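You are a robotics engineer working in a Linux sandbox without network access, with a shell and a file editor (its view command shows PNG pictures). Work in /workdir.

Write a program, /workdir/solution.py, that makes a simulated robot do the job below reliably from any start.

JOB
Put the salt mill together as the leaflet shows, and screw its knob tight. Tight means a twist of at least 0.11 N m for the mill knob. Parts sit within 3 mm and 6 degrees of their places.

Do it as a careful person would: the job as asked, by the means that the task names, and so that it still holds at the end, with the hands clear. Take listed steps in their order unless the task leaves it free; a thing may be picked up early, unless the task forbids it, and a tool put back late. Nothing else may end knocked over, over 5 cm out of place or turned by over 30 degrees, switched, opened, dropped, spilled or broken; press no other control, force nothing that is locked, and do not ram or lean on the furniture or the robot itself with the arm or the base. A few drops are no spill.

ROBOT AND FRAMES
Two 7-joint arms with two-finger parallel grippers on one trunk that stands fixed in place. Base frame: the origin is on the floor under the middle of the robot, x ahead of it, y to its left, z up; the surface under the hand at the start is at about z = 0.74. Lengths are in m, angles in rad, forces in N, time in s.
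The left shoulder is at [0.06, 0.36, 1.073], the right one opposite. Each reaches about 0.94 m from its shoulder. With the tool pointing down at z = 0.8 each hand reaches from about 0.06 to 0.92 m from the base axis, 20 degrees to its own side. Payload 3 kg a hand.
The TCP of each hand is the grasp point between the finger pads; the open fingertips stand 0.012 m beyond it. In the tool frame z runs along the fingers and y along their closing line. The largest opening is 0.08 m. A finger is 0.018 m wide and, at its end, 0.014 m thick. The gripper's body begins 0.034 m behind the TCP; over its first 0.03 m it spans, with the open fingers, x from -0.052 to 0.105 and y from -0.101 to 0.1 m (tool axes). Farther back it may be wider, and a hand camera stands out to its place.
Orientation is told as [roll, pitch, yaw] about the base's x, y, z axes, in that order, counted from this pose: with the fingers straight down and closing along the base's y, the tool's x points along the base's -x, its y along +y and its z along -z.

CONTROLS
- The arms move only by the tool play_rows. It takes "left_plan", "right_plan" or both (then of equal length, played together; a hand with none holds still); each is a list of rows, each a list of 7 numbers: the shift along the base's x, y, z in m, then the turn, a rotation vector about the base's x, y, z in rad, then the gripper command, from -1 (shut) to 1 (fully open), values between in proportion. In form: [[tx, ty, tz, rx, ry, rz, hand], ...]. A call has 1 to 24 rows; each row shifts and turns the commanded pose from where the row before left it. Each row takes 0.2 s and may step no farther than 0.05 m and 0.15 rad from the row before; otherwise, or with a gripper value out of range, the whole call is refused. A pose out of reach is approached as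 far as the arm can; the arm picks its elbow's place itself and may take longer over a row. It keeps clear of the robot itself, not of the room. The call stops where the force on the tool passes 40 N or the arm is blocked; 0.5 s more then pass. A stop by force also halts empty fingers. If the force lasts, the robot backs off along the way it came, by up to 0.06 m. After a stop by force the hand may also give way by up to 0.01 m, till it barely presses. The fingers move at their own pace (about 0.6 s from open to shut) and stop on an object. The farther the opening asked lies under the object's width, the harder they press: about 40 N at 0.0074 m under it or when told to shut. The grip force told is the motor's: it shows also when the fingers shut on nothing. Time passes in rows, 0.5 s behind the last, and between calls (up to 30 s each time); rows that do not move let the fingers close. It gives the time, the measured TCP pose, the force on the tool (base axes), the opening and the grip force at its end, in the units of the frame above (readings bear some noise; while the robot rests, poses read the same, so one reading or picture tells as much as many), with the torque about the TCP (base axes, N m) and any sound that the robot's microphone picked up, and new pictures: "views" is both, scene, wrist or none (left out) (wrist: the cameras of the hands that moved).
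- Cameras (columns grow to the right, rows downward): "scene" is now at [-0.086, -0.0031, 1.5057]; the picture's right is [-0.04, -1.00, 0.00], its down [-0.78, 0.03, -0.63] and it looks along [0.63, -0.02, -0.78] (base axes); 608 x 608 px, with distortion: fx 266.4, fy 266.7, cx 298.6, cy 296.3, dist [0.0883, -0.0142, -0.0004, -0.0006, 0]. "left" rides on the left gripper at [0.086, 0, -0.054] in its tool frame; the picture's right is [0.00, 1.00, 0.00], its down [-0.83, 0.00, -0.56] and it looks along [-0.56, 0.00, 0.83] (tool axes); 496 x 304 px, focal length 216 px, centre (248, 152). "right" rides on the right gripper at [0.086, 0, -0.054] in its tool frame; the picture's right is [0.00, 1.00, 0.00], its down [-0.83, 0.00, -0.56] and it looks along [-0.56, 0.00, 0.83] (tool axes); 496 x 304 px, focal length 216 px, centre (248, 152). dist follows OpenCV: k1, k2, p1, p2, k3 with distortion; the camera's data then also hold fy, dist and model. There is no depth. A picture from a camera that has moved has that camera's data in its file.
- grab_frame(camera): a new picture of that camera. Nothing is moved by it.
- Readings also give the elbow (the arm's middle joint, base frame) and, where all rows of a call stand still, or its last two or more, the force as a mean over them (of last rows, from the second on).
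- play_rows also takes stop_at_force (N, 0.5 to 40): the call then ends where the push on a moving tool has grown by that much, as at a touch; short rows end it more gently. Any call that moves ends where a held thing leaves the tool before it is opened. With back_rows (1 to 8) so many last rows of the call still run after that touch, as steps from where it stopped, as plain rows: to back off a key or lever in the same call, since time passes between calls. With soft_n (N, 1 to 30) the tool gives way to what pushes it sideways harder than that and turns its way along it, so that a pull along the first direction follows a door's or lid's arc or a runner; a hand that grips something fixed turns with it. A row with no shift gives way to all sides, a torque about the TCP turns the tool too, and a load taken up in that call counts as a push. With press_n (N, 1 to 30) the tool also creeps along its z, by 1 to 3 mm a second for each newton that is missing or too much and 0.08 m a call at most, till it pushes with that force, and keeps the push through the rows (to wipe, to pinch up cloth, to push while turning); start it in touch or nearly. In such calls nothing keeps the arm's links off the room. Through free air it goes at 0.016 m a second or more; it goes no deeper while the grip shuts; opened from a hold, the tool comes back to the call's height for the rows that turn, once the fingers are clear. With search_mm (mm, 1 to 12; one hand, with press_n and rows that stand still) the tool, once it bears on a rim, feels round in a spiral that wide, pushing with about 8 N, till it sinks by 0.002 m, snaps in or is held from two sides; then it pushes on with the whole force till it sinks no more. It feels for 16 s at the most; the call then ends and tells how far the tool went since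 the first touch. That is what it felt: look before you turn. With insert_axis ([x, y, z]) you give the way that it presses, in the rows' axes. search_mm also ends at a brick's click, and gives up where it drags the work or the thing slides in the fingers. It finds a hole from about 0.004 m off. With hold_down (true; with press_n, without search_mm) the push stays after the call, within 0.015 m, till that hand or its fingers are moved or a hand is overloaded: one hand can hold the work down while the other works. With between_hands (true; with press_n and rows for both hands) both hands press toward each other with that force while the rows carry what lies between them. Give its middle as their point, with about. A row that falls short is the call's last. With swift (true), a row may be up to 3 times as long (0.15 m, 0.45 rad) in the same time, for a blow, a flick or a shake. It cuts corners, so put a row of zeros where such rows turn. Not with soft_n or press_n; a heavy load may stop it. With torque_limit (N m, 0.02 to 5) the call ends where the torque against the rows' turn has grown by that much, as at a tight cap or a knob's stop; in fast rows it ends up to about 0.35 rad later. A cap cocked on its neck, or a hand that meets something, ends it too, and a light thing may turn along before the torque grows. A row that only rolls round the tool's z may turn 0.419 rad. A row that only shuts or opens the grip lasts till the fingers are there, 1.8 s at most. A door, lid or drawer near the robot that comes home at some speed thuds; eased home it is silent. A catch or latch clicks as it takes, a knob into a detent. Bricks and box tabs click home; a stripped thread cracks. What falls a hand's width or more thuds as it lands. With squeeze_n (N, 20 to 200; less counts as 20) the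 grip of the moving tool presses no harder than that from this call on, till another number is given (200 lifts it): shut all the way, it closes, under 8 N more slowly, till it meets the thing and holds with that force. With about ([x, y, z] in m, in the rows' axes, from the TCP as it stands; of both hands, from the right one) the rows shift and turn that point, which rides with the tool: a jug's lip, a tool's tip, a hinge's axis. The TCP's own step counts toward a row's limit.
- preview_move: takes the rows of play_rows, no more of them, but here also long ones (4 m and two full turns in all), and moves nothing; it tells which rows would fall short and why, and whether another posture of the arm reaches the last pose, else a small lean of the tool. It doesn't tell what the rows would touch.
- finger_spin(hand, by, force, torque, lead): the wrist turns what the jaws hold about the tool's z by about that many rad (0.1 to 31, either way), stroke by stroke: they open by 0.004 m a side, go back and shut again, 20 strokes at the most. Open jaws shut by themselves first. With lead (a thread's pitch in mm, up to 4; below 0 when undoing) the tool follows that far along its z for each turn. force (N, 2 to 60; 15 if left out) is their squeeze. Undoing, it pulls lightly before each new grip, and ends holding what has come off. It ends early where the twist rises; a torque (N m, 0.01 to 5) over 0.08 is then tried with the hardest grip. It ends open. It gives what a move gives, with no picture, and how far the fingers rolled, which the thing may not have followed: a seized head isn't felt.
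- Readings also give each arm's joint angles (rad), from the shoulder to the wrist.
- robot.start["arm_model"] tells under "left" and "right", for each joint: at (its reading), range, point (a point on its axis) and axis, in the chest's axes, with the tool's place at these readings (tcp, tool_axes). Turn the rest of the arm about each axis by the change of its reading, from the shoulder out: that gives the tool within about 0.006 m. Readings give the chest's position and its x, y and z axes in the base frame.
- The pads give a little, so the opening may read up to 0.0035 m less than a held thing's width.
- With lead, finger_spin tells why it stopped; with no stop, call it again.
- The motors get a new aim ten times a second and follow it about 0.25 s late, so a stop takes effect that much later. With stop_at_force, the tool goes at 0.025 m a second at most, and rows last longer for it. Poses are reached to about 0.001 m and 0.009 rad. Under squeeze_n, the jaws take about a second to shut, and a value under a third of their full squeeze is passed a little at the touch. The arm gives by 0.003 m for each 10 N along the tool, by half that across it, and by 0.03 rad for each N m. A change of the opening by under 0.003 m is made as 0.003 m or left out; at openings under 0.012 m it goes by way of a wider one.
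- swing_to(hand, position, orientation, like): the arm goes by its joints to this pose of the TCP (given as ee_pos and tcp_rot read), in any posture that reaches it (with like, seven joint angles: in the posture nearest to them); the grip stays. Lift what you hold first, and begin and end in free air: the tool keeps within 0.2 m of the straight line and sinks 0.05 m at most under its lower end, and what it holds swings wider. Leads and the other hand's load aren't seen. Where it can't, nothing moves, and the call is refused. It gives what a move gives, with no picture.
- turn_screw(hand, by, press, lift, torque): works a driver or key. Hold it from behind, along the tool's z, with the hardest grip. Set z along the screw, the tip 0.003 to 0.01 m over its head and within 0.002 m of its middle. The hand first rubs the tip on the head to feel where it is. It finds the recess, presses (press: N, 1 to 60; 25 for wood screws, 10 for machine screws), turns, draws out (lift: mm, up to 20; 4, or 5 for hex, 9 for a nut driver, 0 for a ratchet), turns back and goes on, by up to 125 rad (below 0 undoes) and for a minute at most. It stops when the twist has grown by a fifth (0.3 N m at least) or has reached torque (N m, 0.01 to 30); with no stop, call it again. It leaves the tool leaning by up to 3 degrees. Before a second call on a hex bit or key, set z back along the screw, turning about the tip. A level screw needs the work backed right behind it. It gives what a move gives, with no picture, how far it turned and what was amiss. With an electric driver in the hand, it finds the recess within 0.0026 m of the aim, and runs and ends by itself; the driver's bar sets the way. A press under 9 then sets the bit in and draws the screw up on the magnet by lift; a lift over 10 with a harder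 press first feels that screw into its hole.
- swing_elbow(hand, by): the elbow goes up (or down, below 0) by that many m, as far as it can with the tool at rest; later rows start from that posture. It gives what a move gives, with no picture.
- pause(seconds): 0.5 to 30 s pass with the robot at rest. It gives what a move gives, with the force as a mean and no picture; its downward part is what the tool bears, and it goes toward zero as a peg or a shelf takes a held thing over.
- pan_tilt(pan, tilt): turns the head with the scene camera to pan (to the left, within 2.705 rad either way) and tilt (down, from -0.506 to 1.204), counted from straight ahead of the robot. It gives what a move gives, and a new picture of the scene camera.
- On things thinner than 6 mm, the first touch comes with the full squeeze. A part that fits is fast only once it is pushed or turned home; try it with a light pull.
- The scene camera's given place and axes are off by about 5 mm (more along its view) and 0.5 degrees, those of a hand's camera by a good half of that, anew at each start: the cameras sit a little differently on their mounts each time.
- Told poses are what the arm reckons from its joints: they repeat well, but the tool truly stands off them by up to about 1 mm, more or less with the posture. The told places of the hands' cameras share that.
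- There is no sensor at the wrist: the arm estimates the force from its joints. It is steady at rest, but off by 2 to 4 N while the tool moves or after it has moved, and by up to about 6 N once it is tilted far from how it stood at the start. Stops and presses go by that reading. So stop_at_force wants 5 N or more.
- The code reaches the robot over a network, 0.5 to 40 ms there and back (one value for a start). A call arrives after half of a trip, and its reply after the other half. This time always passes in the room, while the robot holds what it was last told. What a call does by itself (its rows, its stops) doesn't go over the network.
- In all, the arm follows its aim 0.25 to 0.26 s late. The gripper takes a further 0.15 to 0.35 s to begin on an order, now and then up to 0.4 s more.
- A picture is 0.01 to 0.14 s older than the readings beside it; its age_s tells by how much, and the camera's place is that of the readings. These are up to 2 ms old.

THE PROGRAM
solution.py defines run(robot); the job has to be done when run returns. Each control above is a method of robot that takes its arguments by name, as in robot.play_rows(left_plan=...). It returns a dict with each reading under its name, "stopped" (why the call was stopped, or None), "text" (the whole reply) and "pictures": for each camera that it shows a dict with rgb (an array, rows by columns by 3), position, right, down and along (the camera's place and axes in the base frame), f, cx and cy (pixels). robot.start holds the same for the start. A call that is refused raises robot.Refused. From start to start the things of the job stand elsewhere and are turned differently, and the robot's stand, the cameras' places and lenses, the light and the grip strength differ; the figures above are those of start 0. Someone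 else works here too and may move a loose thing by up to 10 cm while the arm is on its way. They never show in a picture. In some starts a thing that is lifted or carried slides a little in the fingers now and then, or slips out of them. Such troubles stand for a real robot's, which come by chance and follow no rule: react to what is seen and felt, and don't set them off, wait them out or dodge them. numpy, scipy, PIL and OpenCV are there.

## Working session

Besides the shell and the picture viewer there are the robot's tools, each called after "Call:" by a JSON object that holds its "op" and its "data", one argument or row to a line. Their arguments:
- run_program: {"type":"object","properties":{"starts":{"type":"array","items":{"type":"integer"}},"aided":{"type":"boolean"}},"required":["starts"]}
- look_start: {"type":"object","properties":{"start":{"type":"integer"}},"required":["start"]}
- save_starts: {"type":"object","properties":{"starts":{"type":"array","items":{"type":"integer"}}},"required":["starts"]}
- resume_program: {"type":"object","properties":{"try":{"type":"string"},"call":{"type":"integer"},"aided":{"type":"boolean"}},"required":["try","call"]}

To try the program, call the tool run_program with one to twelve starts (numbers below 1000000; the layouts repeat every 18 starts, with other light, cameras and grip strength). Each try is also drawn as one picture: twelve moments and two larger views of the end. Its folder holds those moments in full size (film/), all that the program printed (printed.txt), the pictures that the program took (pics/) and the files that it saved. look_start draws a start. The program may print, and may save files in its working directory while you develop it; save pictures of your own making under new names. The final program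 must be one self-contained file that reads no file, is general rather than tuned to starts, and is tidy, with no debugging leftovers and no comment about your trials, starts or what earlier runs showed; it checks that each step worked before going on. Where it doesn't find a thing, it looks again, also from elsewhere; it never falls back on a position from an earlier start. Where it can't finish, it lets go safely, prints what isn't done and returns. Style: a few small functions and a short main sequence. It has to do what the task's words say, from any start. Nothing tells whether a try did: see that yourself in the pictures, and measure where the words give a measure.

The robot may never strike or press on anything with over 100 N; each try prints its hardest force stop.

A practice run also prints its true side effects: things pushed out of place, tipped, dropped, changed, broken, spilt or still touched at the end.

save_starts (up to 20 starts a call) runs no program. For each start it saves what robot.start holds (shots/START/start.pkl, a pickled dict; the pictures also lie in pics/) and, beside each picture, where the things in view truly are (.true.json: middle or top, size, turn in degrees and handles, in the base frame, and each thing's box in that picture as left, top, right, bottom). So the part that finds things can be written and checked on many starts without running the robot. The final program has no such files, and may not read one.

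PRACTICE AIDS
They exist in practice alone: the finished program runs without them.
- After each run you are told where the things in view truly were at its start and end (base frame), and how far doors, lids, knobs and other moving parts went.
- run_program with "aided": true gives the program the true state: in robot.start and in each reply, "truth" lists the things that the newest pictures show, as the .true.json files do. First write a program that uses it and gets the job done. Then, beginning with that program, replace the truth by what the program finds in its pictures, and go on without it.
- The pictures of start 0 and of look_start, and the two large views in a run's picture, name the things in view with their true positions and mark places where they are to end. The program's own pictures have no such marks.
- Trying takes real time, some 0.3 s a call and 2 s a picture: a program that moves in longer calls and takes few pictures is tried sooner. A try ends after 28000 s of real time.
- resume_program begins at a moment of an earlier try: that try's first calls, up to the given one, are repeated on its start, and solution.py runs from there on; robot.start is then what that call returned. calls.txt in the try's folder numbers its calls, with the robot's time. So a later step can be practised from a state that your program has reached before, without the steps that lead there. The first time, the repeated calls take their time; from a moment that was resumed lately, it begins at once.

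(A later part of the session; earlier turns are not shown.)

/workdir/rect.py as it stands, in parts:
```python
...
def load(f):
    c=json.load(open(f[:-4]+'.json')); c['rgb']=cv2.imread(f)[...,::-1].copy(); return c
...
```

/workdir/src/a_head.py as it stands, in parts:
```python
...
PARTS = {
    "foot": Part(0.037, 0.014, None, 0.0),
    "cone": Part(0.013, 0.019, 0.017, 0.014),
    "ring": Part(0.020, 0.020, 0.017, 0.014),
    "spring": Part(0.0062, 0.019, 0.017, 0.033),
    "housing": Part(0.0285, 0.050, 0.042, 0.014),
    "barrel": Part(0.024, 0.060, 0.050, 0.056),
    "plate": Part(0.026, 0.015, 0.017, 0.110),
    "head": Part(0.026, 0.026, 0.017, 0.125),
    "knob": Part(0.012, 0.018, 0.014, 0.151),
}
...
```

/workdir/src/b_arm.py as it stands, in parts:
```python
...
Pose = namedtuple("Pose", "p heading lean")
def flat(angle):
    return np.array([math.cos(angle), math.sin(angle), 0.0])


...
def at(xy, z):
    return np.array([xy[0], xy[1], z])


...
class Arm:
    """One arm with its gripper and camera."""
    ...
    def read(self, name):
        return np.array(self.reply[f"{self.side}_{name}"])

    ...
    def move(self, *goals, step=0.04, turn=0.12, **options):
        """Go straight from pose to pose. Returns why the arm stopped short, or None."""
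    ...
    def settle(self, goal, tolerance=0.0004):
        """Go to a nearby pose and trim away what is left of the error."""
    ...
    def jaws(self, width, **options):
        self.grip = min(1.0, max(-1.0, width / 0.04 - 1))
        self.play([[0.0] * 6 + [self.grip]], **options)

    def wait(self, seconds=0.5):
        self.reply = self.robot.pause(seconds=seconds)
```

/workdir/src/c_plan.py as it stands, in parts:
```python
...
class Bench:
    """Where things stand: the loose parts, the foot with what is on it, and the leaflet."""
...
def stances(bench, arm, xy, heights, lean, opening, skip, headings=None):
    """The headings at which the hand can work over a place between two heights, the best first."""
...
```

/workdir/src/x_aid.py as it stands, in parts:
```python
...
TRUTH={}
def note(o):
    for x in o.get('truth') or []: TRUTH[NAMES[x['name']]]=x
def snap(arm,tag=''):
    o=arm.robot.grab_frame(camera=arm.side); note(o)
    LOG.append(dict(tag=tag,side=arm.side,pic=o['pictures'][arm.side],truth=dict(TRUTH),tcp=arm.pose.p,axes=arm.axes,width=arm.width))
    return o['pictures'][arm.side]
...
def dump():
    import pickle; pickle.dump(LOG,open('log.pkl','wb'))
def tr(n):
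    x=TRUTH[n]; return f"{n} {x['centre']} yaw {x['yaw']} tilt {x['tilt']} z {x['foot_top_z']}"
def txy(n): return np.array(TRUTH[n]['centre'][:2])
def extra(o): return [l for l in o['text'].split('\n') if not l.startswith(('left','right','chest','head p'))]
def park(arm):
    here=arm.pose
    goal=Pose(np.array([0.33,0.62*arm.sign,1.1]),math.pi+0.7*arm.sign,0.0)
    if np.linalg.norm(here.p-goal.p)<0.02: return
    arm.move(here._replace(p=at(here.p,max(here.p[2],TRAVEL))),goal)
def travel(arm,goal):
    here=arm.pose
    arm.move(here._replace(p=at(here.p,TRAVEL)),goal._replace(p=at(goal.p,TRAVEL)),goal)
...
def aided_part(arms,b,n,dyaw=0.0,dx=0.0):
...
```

View /workdir/v/a.png

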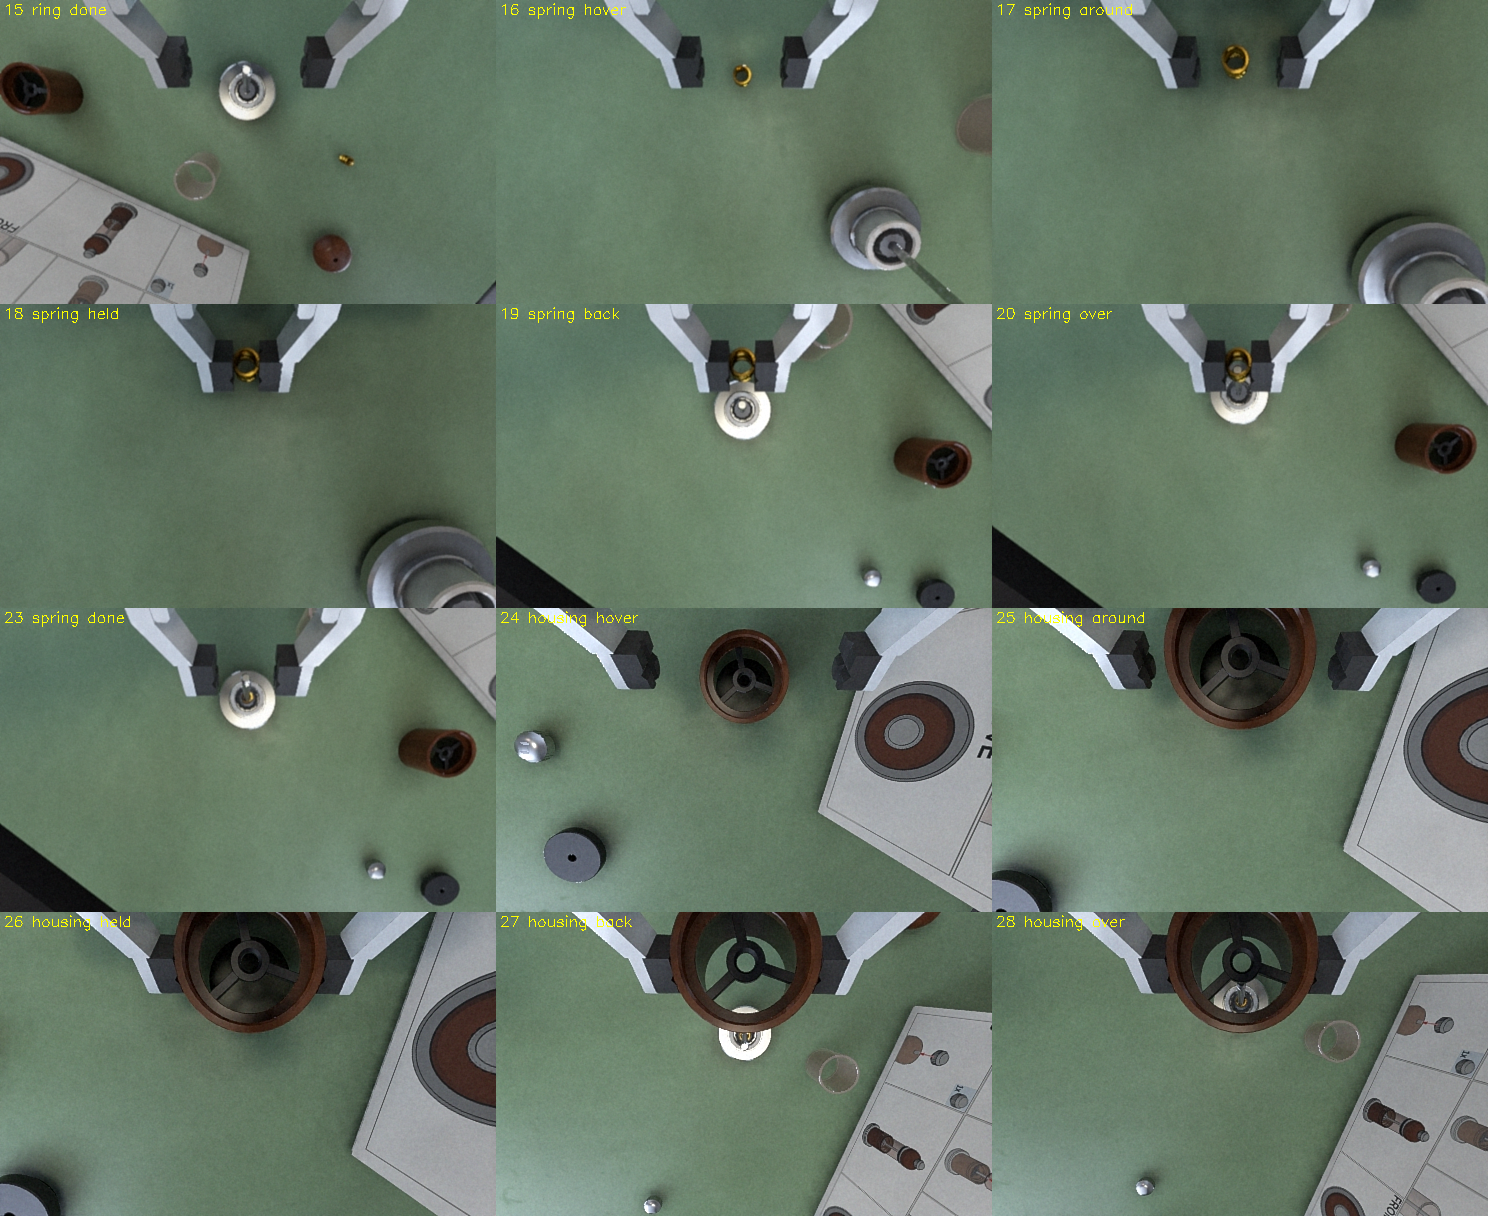

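View /workdir/v/b.png

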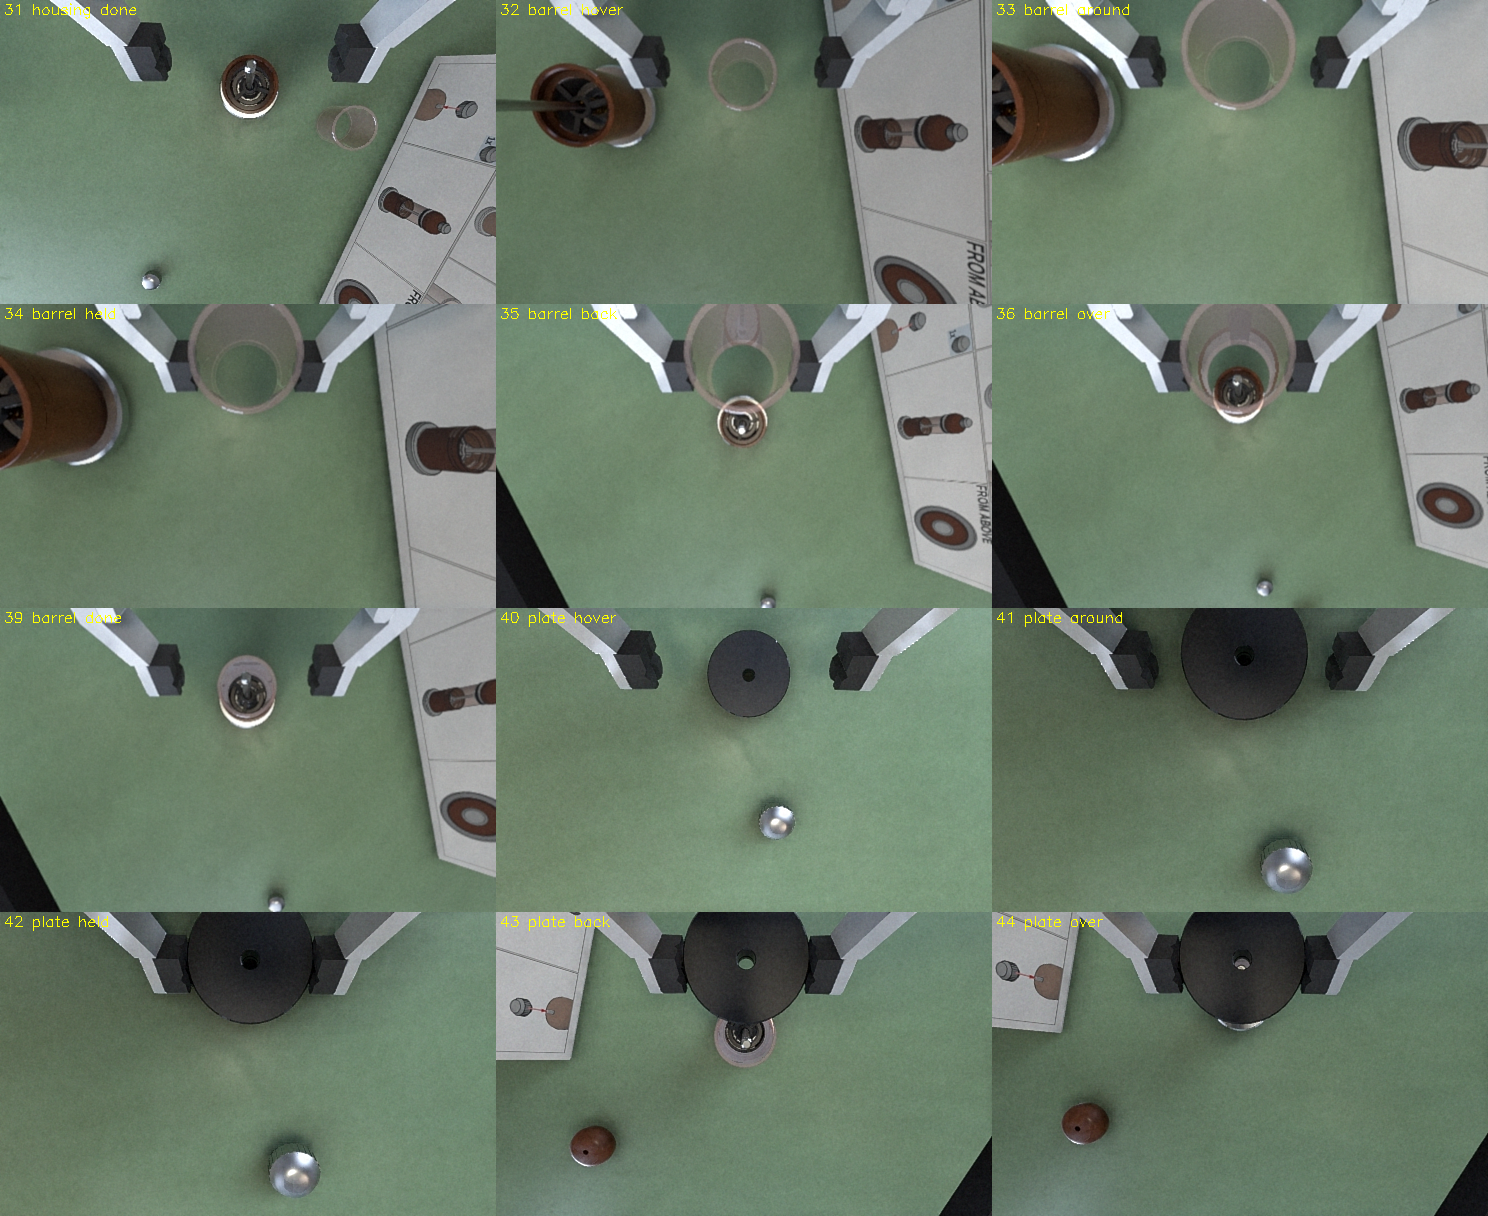

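View /workdir/v/c.png

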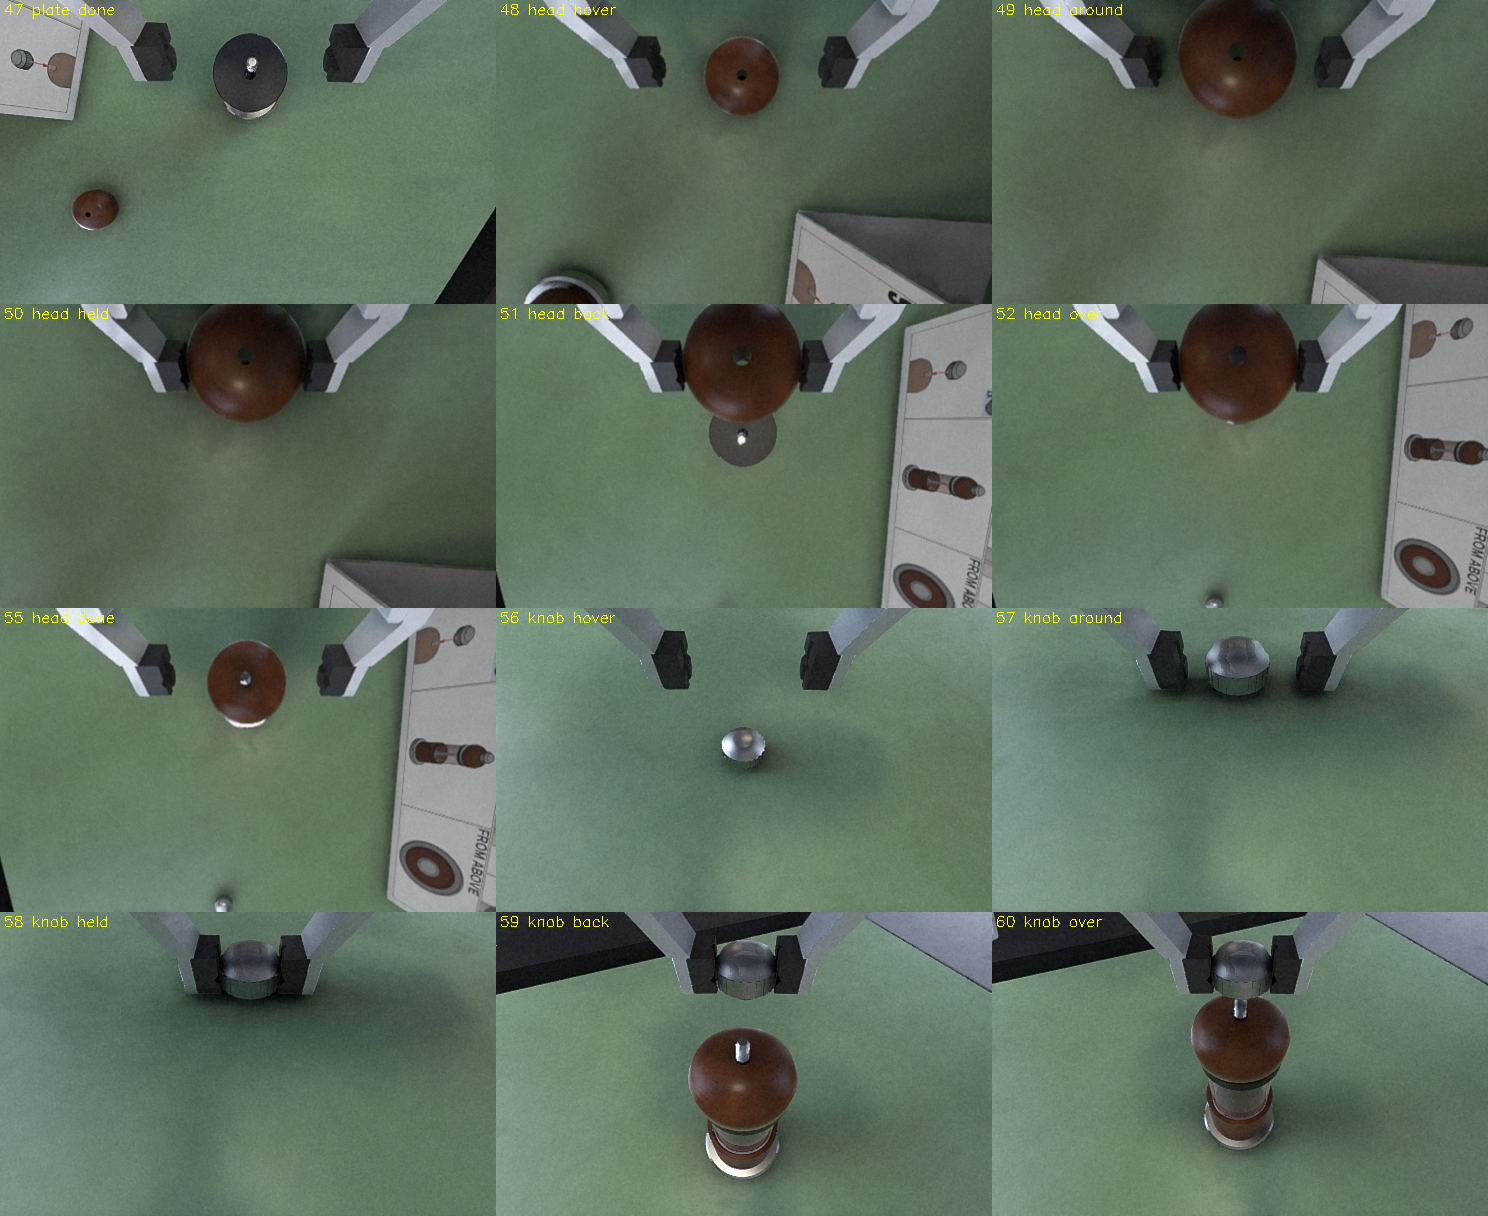

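```bash
cd /workdir && cat t_plan.py && cat show_truth.py && python -c "
import json;print(json.dumps(json.load(open('shots/10/pics/000_scene.true.json')))[:1500])"
```

```text
import sys,json,pickle,time,types
exec(''.join(open('src/'+f).read() for f in ['a_head.py','b_arm.py','c_plan.py']))
NAMES={'mill foot':'foot','grinding cone':'cone','grinding ring':'ring','mill spring':'spring','mill housing':'housing','clear barrel':'barrel','barrel plate':'plate','mill head':'head','mill knob':'knob'}
for s in range(18):
    t={}
    for c in ['scene','left','right']:
        for x in json.load(open(f'shots/{s}/pics/000_{c}.true.json'))['things']: t[x['name']]=x
    rb=types.SimpleNamespace(start=pickle.load(open(f'shots/{s}/start.pkl','rb')))
    arms=[Arm(rb,'left'),Arm(rb,'right')]
    b=Bench(); b.places={NAMES[n]:np.array(x['centre'][:2]) for n,x in t.items() if n in NAMES}
    if 'salt mill leaflet' in t:
        L=t['salt mill leaflet']; a=math.radians(L['yaw']+90); b.card=(*(np.array(L['centre'][:2])-0.0965*flat(a)[:2]),a)
    else: b.card=(max(p[0]+0.04 for p in b.places.values() if abs(p[1]+0.1)<0.22),-0.1,0)
    out=[]; t0=time.time()
    for n in list(PARTS)[1:]:
        P=PARTS[n]; lean=0 if n=='knob' else LEAN; op=min(0.08,2*P.radius+0.026); r=''
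        for a in arms:
            p=stances(b,a,b.places[n],[TIP+0.03+P.grasp,TABLE+P.grasp],lean,op,(n,))
            q=stances(b,a,b.places['foot'],[TIP+0.03+P.grasp,max(0.815,TABLE+P.seat+P.grasp)],lean,op,(n,'mill','foot'))
            r+=f'{a.side[0]}{len(p)}/{len(q)} '
        out.append(n+':'+r); del b.places[n]; b.built.append(n)
    print(s,'%.0fs'%(time.time()-t0),'| '.join(out))
import json,pickle,numpy as np
for s in range(18):
    t={}
    for c in ['scene','left','right']:
        for x in json.load(open(f'shots/{s}/pics/000_{c}.true.json'))['things']: t[x['name']]=x
    st=pickle.load(open(f'shots/{s}/start.pkl','rb'))
    print('START',s, st['left_ee_pos'],st['right_ee_pos'], st['chest position'], st['head pan, tilt'])
    for n,x in t.items(): print('   ',n.ljust(20),x['centre'],x['size'],x['yaw'],x['tilt'],x['foot_top_z'], {k:v for k,v in x.items() if k not in('name','centre','size','yaw','tilt','foot_top_z','box')})
{"time_s": 0.0, "things": [{"name": "mill foot", "centre": [0.615, 0.029, 0.821], "size": [0.074, 0.074, 0.163], "yaw": 0.0, "tilt": 0, "foot_top_z": [0.74, 0.903], "box": [267, 318, 289, 361]}, {"name": "grinding cone", "centre": [0.535, -0.024, 0.749], "size": [0.026, 0.026, 0.019], "yaw": 56.0, "tilt": 0, "foot_top_z": [0.74, 0.759], "box": [290, 366, 299, 375]}, {"name": "grinding ring", "centre": [0.629, -0.126, 0.75], "size": [0.04, 0.04, 0.02], "yaw": -52.0, "tilt": 0, "foot_top_z": [0.74, 0.76], "box": [317, 340, 329, 353]}, {"name": "mill spring", "centre": [0.627, 0.192, 0.749], "size": [0.013, 0.013, 0.019], "yaw": -73.0, "tilt": 0, "foot_top_z": [0.74, 0.759], "box": [227, 348, 232, 355]}, {"name": "mill housing", "centre": [0.735, -0.185, 0.765], "size": [0.057, 0.057, 0.05], "yaw": -4.0, "tilt": 0, "foot_top_z": [0.74, 0.79],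 "box": [327, 312, 343, 332]}, {"name": "clear barrel", "centre": [0.734, 0.026, 0.77], "size": [0.048, 0.048, 0.06], "yaw": 68.0, "tilt": 0, "foot_top_z": [0.74, 0.8], "box": [271, 313, 285, 333]}, {"name": "barrel plate", "centre": [0.621, -0.373, 0.747], "size": [0.053, 0.053, 0.015], "yaw": 104.0, "tilt": 0, "foot_top_z": [0.74, 0.755], "box": [386, 340, 403, 352]}, {"name": "mill head", "centre": [0.756, 0.251, 0.753], "size": [0.058, 0.058, 0.026], "yaw": 105.0, "tilt": 0, "foot_top_z": [0.74, 0.766], "box": [209, 319, 226, 332]}, {"name": "mill knob", "centre": [0.574, -0.279, 0.749], "size": [0.026, 0.026, 0.018], "yaw": -118.0, "til
```

```bash
cd /workdir && cat > layouts.py <<'E'
import json,numpy as np,math
NAMES={'mill foot':'foot','grinding cone':'cone','grinding ring':'ring','mill spring':'spring','mill housing':'housing','clear barrel':'barrel','barrel plate':'plate','mill head':'head','mill knob':'knob','salt mill leaflet':'card'}
def layout(s):
    t={}
    for c in ['scene','left','right']:
        for x in json.load(open(f'shots/{s}/pics/000_{c}.true.json'))['things']: t[NAMES[x['name']]]=x
    return t
if __name__=='__main__':
    import cv2
    ims=[]
    for s in range(18):
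        t=layout(s); im=np.full((300,440,3),255,np.uint8)
        P=lambda x,y:(int(180-y*400),int(300-(x-0.33)*400))
        for n,x in t.items():
            c=x['centre']
            if n=='card':
                a=math.radians(x['yaw']+90); u=np.array([math.cos(a),math.sin(a)]); v=np.array([-u[1],u[0]]); c=np.array(c[:2])
                pts=np.array([P(*(c+i*0.0965*u+j*0.21*v)) for i,j in((-1,-1),(-1,1),(1,1),(1,-1))]); cv2.polylines(im,[pts],True,(0,0,0))
            else:
                cv2.circle(im,P(*c[:2]),int(x['size'][0]*200),(0,0,255) if n=='foot' else (200,0,0),1,cv2.LINE_AA); cv2.putText(im,n[:2],P(c[0]-0.0,c[1]-x['size'][0]/2),0,0.35,(0,0,0))
        cv2.putText(im,f"{s} d{(t['cone']['yaw']-t['foot']['yaw']+45)%90-45:.0f} f{t['foot']['yaw']:.0f}",(3,14),0,0.5,(0,0,0)); im[-1]=0; im[:,-1]=0
        ims.append(im)
    cv2.imwrite('v/layouts.png',np.vstack([np.hstack(ims[i:i+3]) for i in range(0,18,3)]))
E
python layouts.py
cat > t_turn.py <<'E'
import sys,json,pickle,time,types
exec(''.join(open('src/'+f).read() for f in ['a_head.py','b_arm.py','c_plan.py']))
from layouts import layout
for s in range(18):
    t=layout(s)
    rb=types.SimpleNamespace(start=pickle.load(open(f'shots/{s}/start.pkl','rb')))
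    arms=[Arm(rb,'left'),Arm(rb,'right')]
    b=Bench(); b.places={n:np.array(x['centre'][:2]) for n,x in t.items() if n not in('card','cone')}
    if 'card' in t:
        L=t['card']; a=math.radians(L['yaw']+90); b.card=(*(np.array(L['centre'][:2])-0.0965*flat(a)[:2]),a)
    else: b.card=(max(p[0]+0.04 for p in b.places.values() if abs(p[1]+0.1)<0.22),-0.1,0)
    r=''
    for lean in (67,72):
        for a in arms:
            q=stances(b,a,b.places['foot'],[0.93,0.785],math.radians(lean),0.04,('mill','foot'))
            r+=f' | {lean} {a.side[0]} '+','.join('%.0f'%math.degrees(x.heading) for x in sorted(q))
    print(s,r)
E
python t_turn.py
```

```text
0  | 67 l -6,9,24,39 | 67 r 54,69,84,99,114,129,324,339,354 | 72 l -6,9,24,39 | 72 r 54,69,84,99,114,129,324,339,354
1  | 67 l 11,26 | 67 r 51 | 72 l 11,26 | 72 r 51
2  | 67 l -12,3,18,258,273,288 | 67 r 46,61,256,271,286,301,316,331,346 | 72 l -12,3,18,258,273,288 | 72 r 46,61,256,271,286,301,316,331,346
3  | 67 l -12,3,18,33,48,228,243,258,273,288 | 67 r 51,66,81,96,111,126,141,246,261,276,291,321,336,351 | 72 l 18,33,258,288 | 72 r 51,66,81,96,111,126,291,321,336
4  | 67 l 14,29,44,59,74,239,254,269,284,299,314 | 67 r 68,83,353,368 | 72 l 14,29,44,59,74,254,269,284,299,314 | 72 r 68,353,368
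5  | 67 l -11,4 | 67 r 344 | 72 l -11,4 | 72 r 344
6  | 67 l -4,11,26,41,56,71,86,236,251,266,281,296 | 67 r 67,82,97,112,277,292,307,322,337,352,367 | 72 l -4,11,26,41,56,71,86,251,266,281,296 | 72 r 67,82,97,112,277,292,307,322,337,352,367
7  | 67 l -14,1,16,31,46,226,241,256,271,286 | 67 r 51,66,81,96,111,126,141,156,171,231,246,261,276,291,306,321,336,351 | 72 l -14,1,16,31,46,226,241,256,271,286 | 72 r 51,66,81,96,111,126,141,156,246,261,276,291,306,321,336,351
8  | 67 l -18,-3,12,27,42,222,237,252,267,282 | 67 r 50,65,80,95,110,125,140,155,230,245,260,275,290,305,320,335,350 | 72 l -18,-3,12,27,42,222,237,252,267,282 | 72 r 50,65,80,95,110,125,140,245,260,275,290,305,320,335,350
9  | 67 l -11,4,19,34,49,64,79,94,184,199,214,229,244,259,274,289 | 67 r 79,94,139,184,199,259,274,289,304,319,334,349,364,379 | 72 l -11,4,19,34,49,64,79,94,184,199,214,229,244,259,274,289 | 72 r 79,94,184,274,289,304,319,334,349,364,379
10  | 67 l -1,14,29,44,59,74,89,269,284,299 | 67 r 65,80,95,290,305,320,335,350,365 | 72 l -1,14,29,44,59,74,269,284,299 | 72 r 65,80,95,290,305,320,335,350,365
11  | 67 l -4,11,26,41,56,281,296 | 67 r 58,73,88,103,118,133,283,298,313,328,343,358 | 72 l -4,11,26,41,56,296 | 72 r 58,73,88,103,118,133,283,298,313,328,343,358
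12  | 67 l -24,-9,6,21,36,216,231,246,261,276 | 67 r 48,63,78,93,108,123,138,153,168,228,243,258,273,288,303,318,333,348 | 72 l -24,-9,6,21,36,231,246,261,276 | 72 r 48,63,78,93,108,123,138,153,243,258,273,288,303,318,333,348
13  | 67 l -12,3,18,33,48,258,273,288 | 67 r 54,69,84,249,264,279,294,309,324,339,354 | 72 l -12,3,18,33,48,258,273,288 | 72 r 54,69,84,249,264,279,294,309,324,339,354
14  | 67 l 3,18,33,48,63,78,93,108,123,183,198,213,228,243,258,273,288,303 | 67 r 75,90,105,120,135,150,300,315,330,345,360,375 | 72 l 3,18,33,48,63,78,93,108,198,213,228,243,258,273,288,303 | 72 r 75,90,105,120,135,150,300,315,330,345,360,375
15  | 67 l 15,30,45,60,75,255,270,285,300,315 | 67 r 66,366 | 72 l 15,30,45,60,75,255,270,285,300,315 | 72 r 66,366
16  | 67 l 11,26,41,56,71,86,101,116,131,191,206,221,236,251,266,281,296,311 | 67 r 77,92,107,122,137,317,332,347,362,377 | 72 l 11,26,41,56,71,86,101,116,206,221,236,251,266,281,296,311 | 72 r 77,92,107,122,332,347,362,377
17  | 67 l  | 67 r 288 | 72 l  | 72 r 288
```

View /workdir/v/layouts.png

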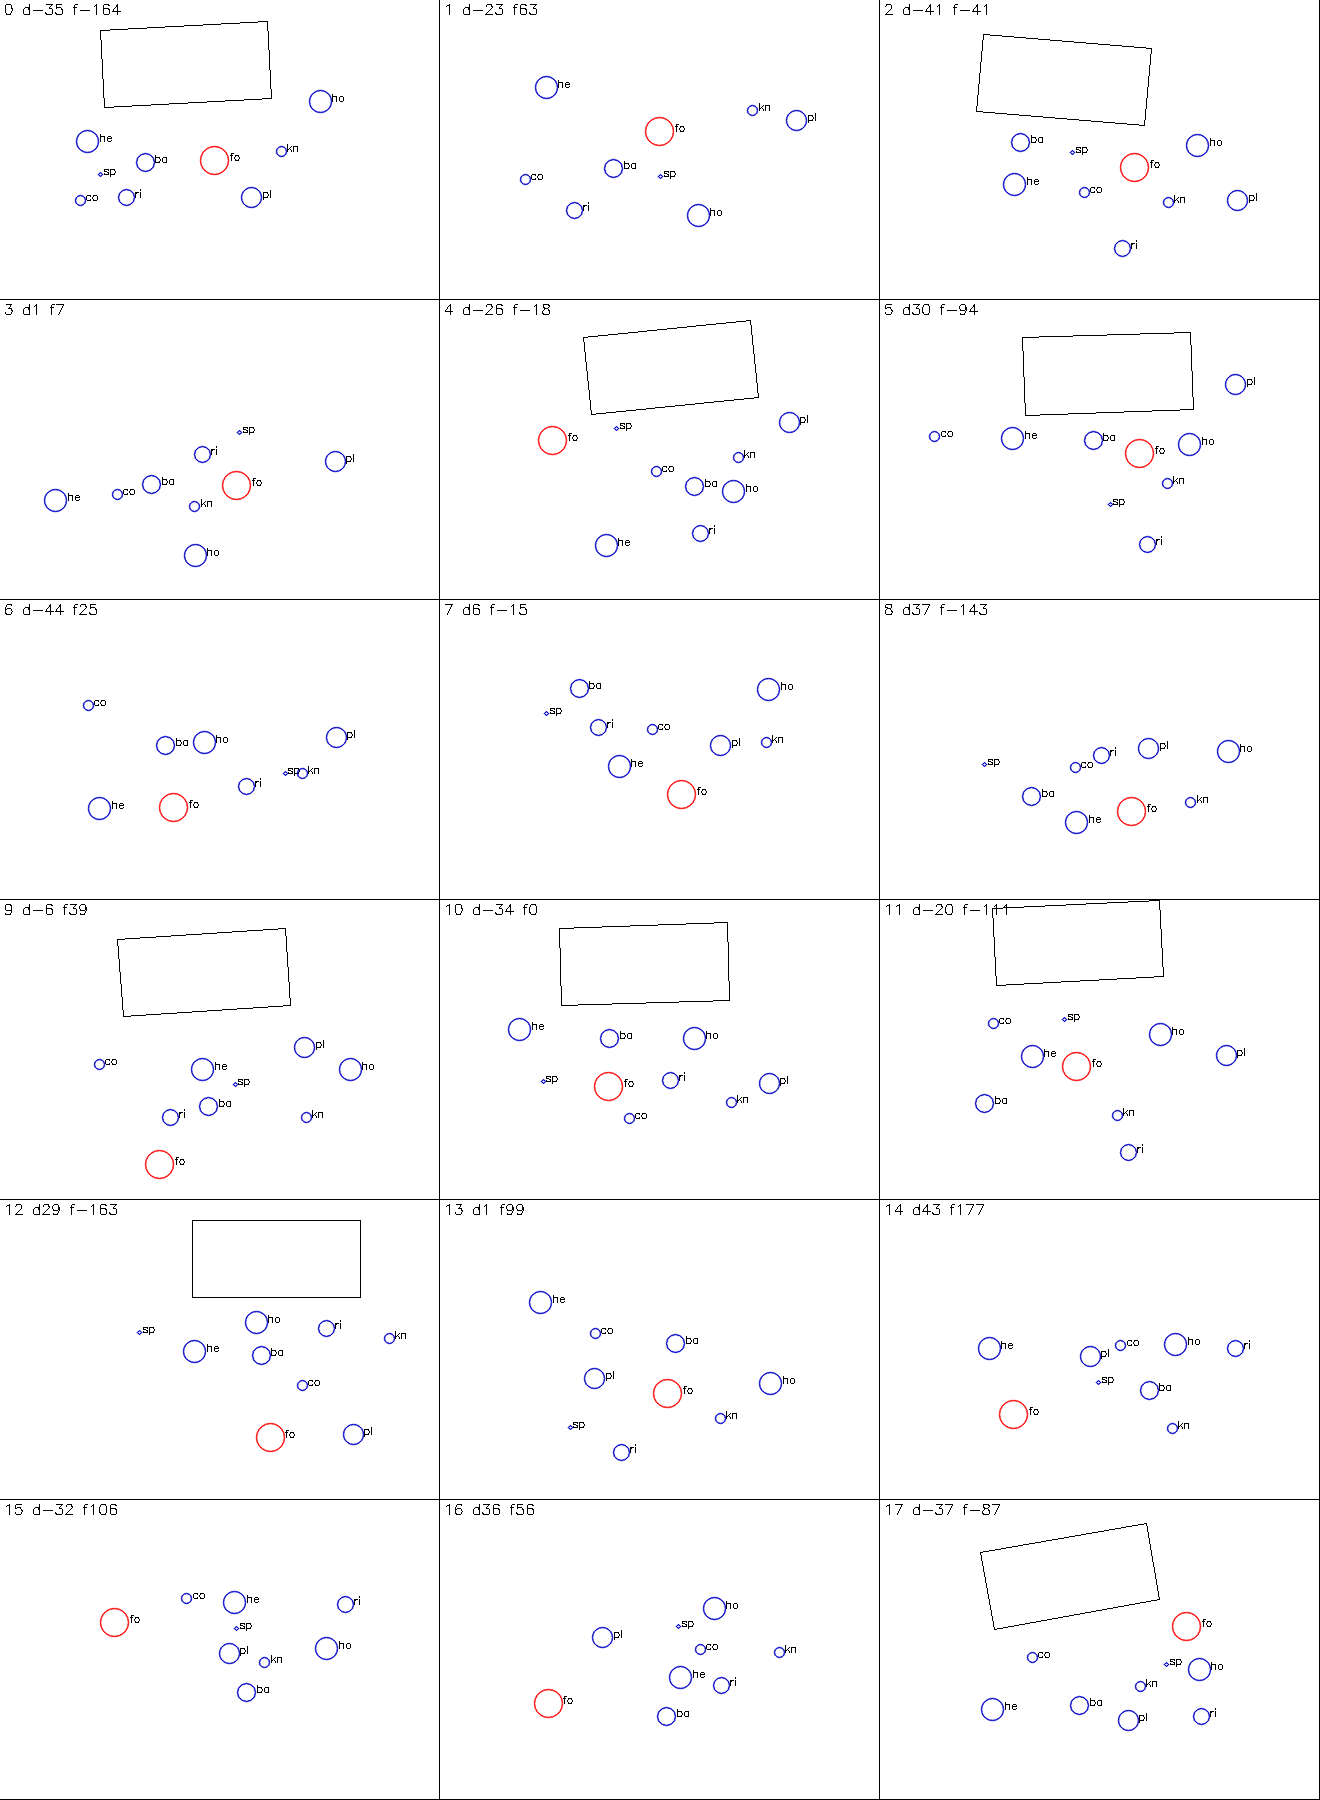

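```bash
cd /workdir && sed -i 's/"plate": Part(0.026, 0.015, 0.017, 0.110)/"plate": Part(0.0265, 0.015, 0.017, 0.111)/; s/"head": Part(0.026, 0.026, 0.017, 0.125)/"head": Part(0.029, 0.026, 0.017, 0.126)/; s/"knob": Part(0.012, 0.018, 0.014, 0.151)/"knob": Part(0.013, 0.018, 0.014, 0.152)/; s/0.050, 0.056)/0.050, 0.057)/' src/a_head.py && cat > src/x_main.py <<'E'
def run(robot):
    try: run2(robot)
    finally: dump()
def run2(robot):
    note(robot.start)
    arms=[Arm(robot,'left'),Arm(robot,'right')]
    for a in arms:
        a.move(Pose(np.array([0.52,0.2*a.sign,1.12]),math.pi,0.0)) if False else None
    for a in arms: park(a)
    for a in arms:
        travel(a,Pose(np.array([0.60,0.15*a.sign-0.08,1.1]),math.pi+1.57*a.sign,math.radians(34)))
        snap(a,'survey'); print(a.pose,a.read('joint angles'))
        park(a)
    note(robot.grab_frame(camera='scene'))
    b=Bench(); b.places={n:txy(n) for n in PARTS if n in TRUTH}
    L=TRUTH['card']; an=math.radians(L['yaw']+90); b.card=(*(txy('card')-0.0965*flat(an)[:2]),an)
    a=aided_part(arms,b,'cone',dyaw=25)
    b.built=[]
    lean=math.radians(68); best=None
    for o in arms:
        for s in stances(b,o,txy('foot'),[0.93,0.783],lean,0.045,('mill','foot')):
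            m=s.merit-(0.1*abs(s.heading-a.heading) if o is a else 0.3)
            if best is None or m>best[0]: best=(m,o,s.heading)
    if best[1] is not a: park(a)
    _,a,h=best
    a.jaws(0.045); F=txy('foot')
    travel(a,Pose(at(F,0.93),h,lean)); snap(a,'steep high')
    a.move(Pose(at(F,0.83),h,lean)); snap(a,'steep mid')
    a.settle(Pose(at(F,0.786),h,lean)); snap(a,'steep low'); print(a.pose,a.read('ft_force'),tr('cone'))
    sgn=-1
    for k in range(40):
        a.jaws(0.012,squeeze_n=20); w=a.width; f=a.read('ft_force')
        if w<0.016: print('seated',w); break
        a.move(Pose(at(F,0.786),h+sgn*math.radians(3),lean))
        a.jaws(0.033); s=extra(a.reply)[1:]
        a.move(Pose(at(F,0.786),h,lean))
        snap(a,'turn'); print(k,'t',a.reply['clock'],w,f,s,tr('cone'),TRUTH['foot']['yaw'],TRUTH['foot']['centre'])
    a.jaws(0.045); snap(a,'steep end'); print(tr('cone'),tr('foot'))
    a.move(Pose(at(F,0.95),h,lean))
    F=txy('foot')
    s=stances(b,a,F,[0.95,0.89],0.0,0.04,('mill','foot'))[0]
    travel(a,Pose(at(F,0.93),s.heading,0.0)); a.settle(Pose(at(F,0.89),s.heading,0.0))
    a.wait(); f0=a.read('ft_force'); a.jaws(0,squeeze_n=40); a.wait(); print('shaft',a.width)
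    a.move(Pose(at(F,0.97),s.heading,0.0)); a.wait(1); print('weight',a.read('ft_force')-f0); snap(a,'foot up'); print(tr('foot'))
    G=np.array([0.40,-0.05])
    a.move(Pose(at(G,0.97),s.heading+0.7,0.0),Pose(at(G,0.90),s.heading+0.7,0.0)); snap(a,'foot over'); print(tr('foot'))
    a.move(Pose(at(G,0.888),s.heading+0.7,0.0),stop_at_force=6,step=0.004)
    a.jaws(0.04); a.move(Pose(at(G,0.97),s.heading+0.7,0.0)); snap(a,'foot down'); print(tr('foot'))
E
cat src/a_head.py src/b_arm.py src/c_plan.py src/x_aid.py src/x_main.py > solution.py
```

```text
(no output)
```

Call:
{"op": "run_program", "data": {
  "starts": [2,9],
  "aided": true
}}

```text
start 2: the program crashed; ended at 20 s after 7 calls; force stops 0; side effects: none; picture: runs/013_start2/film.png
truly, at the start (base frame, m): mill foot middle [0.662, -0.186, 0.821], turned -41.0 degrees; grinding cone middle [0.598, -0.061, 0.749], turned 8.0 degrees; grinding ring middle [0.46, -0.157, 0.75], turned 132.0 degrees; mill spring middle [0.698, -0.032, 0.749], turned 143.0 degrees; mill housing middle [0.717, -0.344, 0.765], turned 54.0 degrees; clear barrel middle [0.723, 0.098, 0.77], turned -86.0 degrees; barrel plate middle [0.578, -0.444, 0.747], turned 17.0 degrees; mill head middle [0.618, 0.113, 0.753], turned 86.0 degrees; mill knob middle [0.575, -0.271, 0.749], turned 125.0 degrees; salt mill leaflet middle [0.88, -0.01, 0.873], turned -95.0 degrees
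truly, at the end (base frame, m): mill foot middle [0.662, -0.186, 0.821], turned -41.0 degrees; grinding cone middle [0.598, -0.061, 0.749], turned 8.0 degrees; grinding ring middle [0.46, -0.157, 0.75], turned 132.0 degrees; mill spring middle [0.698, -0.032, 0.749], turned 143.0 degrees; mill housing middle [0.717, -0.344, 0.765], turned 54.0 degrees; clear barrel middle [0.723, 0.098, 0.77], turned -86.0 degrees; barrel plate middle [0.578, -0.444, 0.747], turned 17.0 degrees; mill head middle [0.618, 0.113, 0.753], turned 86.0 degrees; mill knob middle [0.575, -0.271, 0.749], turned 125.0 degrees; pourer block middle [0.555, 0.78, 0.751], turned -90.0 degrees; salt mill leaflet middle [0.88, -0.01, 0.873], turned -95.0 degrees
Pose(p=array([0.5998, 0.0694, 1.0997]), heading=4.707476608984215, lean=0.5920009261232776) [0.333 0.08  0.038 1.984 0.682 0.965 1.571]
Traceback (most recent call last):
  File "solution.py", line 353, in run
    try: run2(robot)
         ~~~~^^^^^^^
  File "solution.py", line 363, in run2
    snap(a,'survey'); print(a.pose,a.read('joint angles'))
    ~~~~^^^^^^^^^^^^
  File "solution.py", line 284, in snap
    o=arm.robot.grab_frame(camera=arm.side); note(o)
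                                             ~~~~^^^
  File "solution.py", line 282, in note
    for x in o.get('truth') or []: TRUTH[NAMES[x['name']]]=x
                                         ~~~~~^^^^^^^^^^^
KeyError: 'pourer block'

start 9: the program ran to its end; ended at 90 s after 72 calls; force stops 0; side effects: none; picture: runs/013_start9/film.png
truly, at the start (base frame, m): mill foot middle [0.418, 0.052, 0.821], turned 39.0 degrees; grinding cone middle [0.67, 0.201, 0.749], turned -147.0 degrees; grinding ring middle [0.536, 0.023, 0.75], turned 23.0 degrees; mill spring middle [0.62, -0.138, 0.749], turned -168.0 degrees; mill housing middle [0.656, -0.425, 0.765], turned -132.0 degrees; clear barrel middle [0.563, -0.071, 0.77], turned 90.0 degrees; barrel plate middle [0.712, -0.312, 0.747], turned 131.0 degrees; mill head middle [0.657, -0.057, 0.753], turned 119.0 degrees; mill knob middle [0.536, -0.316, 0.749], turned 10.0 degrees; salt mill leaflet middle [0.899, -0.061, 0.873], turned -86.0 degrees
truly, at the end (base frame, m): mill foot middle [0.4, -0.051, 0.821], turned 79.0 degrees; grinding cone middle [0.4, -0.051, 0.763], turned -107.0 degrees; grinding ring middle [0.536, 0.023, 0.75], turned 23.0 degrees; mill spring middle [0.62, -0.138, 0.749], turned -168.0 degrees; mill housing middle [0.656, -0.425, 0.765], turned -132.0 degrees; clear barrel middle [0.563, -0.071, 0.77], turned 90.0 degrees; barrel plate middle [0.712, -0.312, 0.747], turned 131.0 degrees; mill knob middle [0.536, -0.316, 0.749], turned 10.0 degrees
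Pose(p=array([0.6004, 0.0702, 1.1005]), heading=4.710827473503389, lean=0.5860057595945957) [0.194 0.082 0.18  1.981 0.661 0.962 1.587]
Pose(p=array([ 0.5999, -0.2289,  1.1007]), heading=1.5742617401158556, lean=0.5900020803684315) [-0.133 -0.016  0.204  2.07   0.66   1.141  1.339]
cone left head 1.05->1.12 q [ 0.5   0.68 -0.1   1.86 -1.06  0.86 -0.84] mine [ 0.43  0.68 -0.02  1.86 -1.11  0.89 -0.81]
  before cone [0.67, 0.201, 0.749] yaw -147.0 tilt 0 z [0.74, 0.759]
  held 0.0251 [0.6702 0.2001 0.7569] cone [0.671, 0.2, 0.75] yaw -148.0 tilt 0 z [0.74, 0.759]
  over [ 0. -0.] cone [0.418, 0.052, 0.916] yaw -116.0 tilt 0 z [0.906, 0.926] foot [0.418, 0.052, 0.821] yaw 39.0 tilt 0 z [0.74, 0.903]
  down [0.4183 0.0521 0.8132] [-1.8  1.8  0.7] None cone [0.419, 0.052, 0.806] yaw -116.0 tilt 0 z [0.796, 0.816] ['clock: 53.2']
   ['clock: 54.4']
  done cone [0.418, 0.051, 0.763] yaw -147.0 tilt 0 z [0.754, 0.773] foot [0.418, 0.052, 0.821] yaw 39.0 tilt 0 z [0.74, 0.903]
Pose(p=array([0.4181, 0.0519, 0.7865]), heading=np.float64(1.3848176929630842), lean=1.1810015817268305) [-2.4  2.4  1.6] cone [0.418, 0.051, 0.763] yaw -147.0 tilt 0 z [0.754, 0.773]
seated 0.0122
cone [0.418, 0.051, 0.763] yaw -147.0 tilt 0 z [0.754, 0.773] foot [0.418, 0.052, 0.821] yaw 39.0 tilt 0 z [0.74, 0.903]
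shaft 0.0057
weight [-0.4  0.  -4.2]
foot [0.419, 0.052, 0.901] yaw 39.0 tilt 0 z [0.82, 0.983]
foot [0.4, -0.05, 0.832] yaw 78.0 tilt 0 z [0.75, 0.914]
foot [0.4, -0.051, 0.821] yaw 79.0 tilt 0 z [0.74, 0.903]
```

```bash
cd /workdir && python - <<'E'
s=open('src/x_aid.py').read()
s=s.replace("for x in o.get('truth') or []: TRUTH[NAMES[x['name']]]=x","for x in o.get('truth') or []:\n        if x['name'] in NAMES: TRUTH[NAMES[x['name']]]=x")
open('src/x_aid.py','w').write(s)
s=open('src/x_main.py').read()
s=s.replace("dyaw=25)","dyaw=[45,35,-35,-25,15,-15][int(abs(txy('foot')[0]*1000))%6])")
s=s[:s.index("    a.move(Pose(at(F,0.95),h,lean))")]
open('src/x_main.py','w').write(s)
E
cat src/a_head.py src/b_arm.py src/c_plan.py src/x_aid.py src/x_main.py > solution.py
```

```text
(no output)
```

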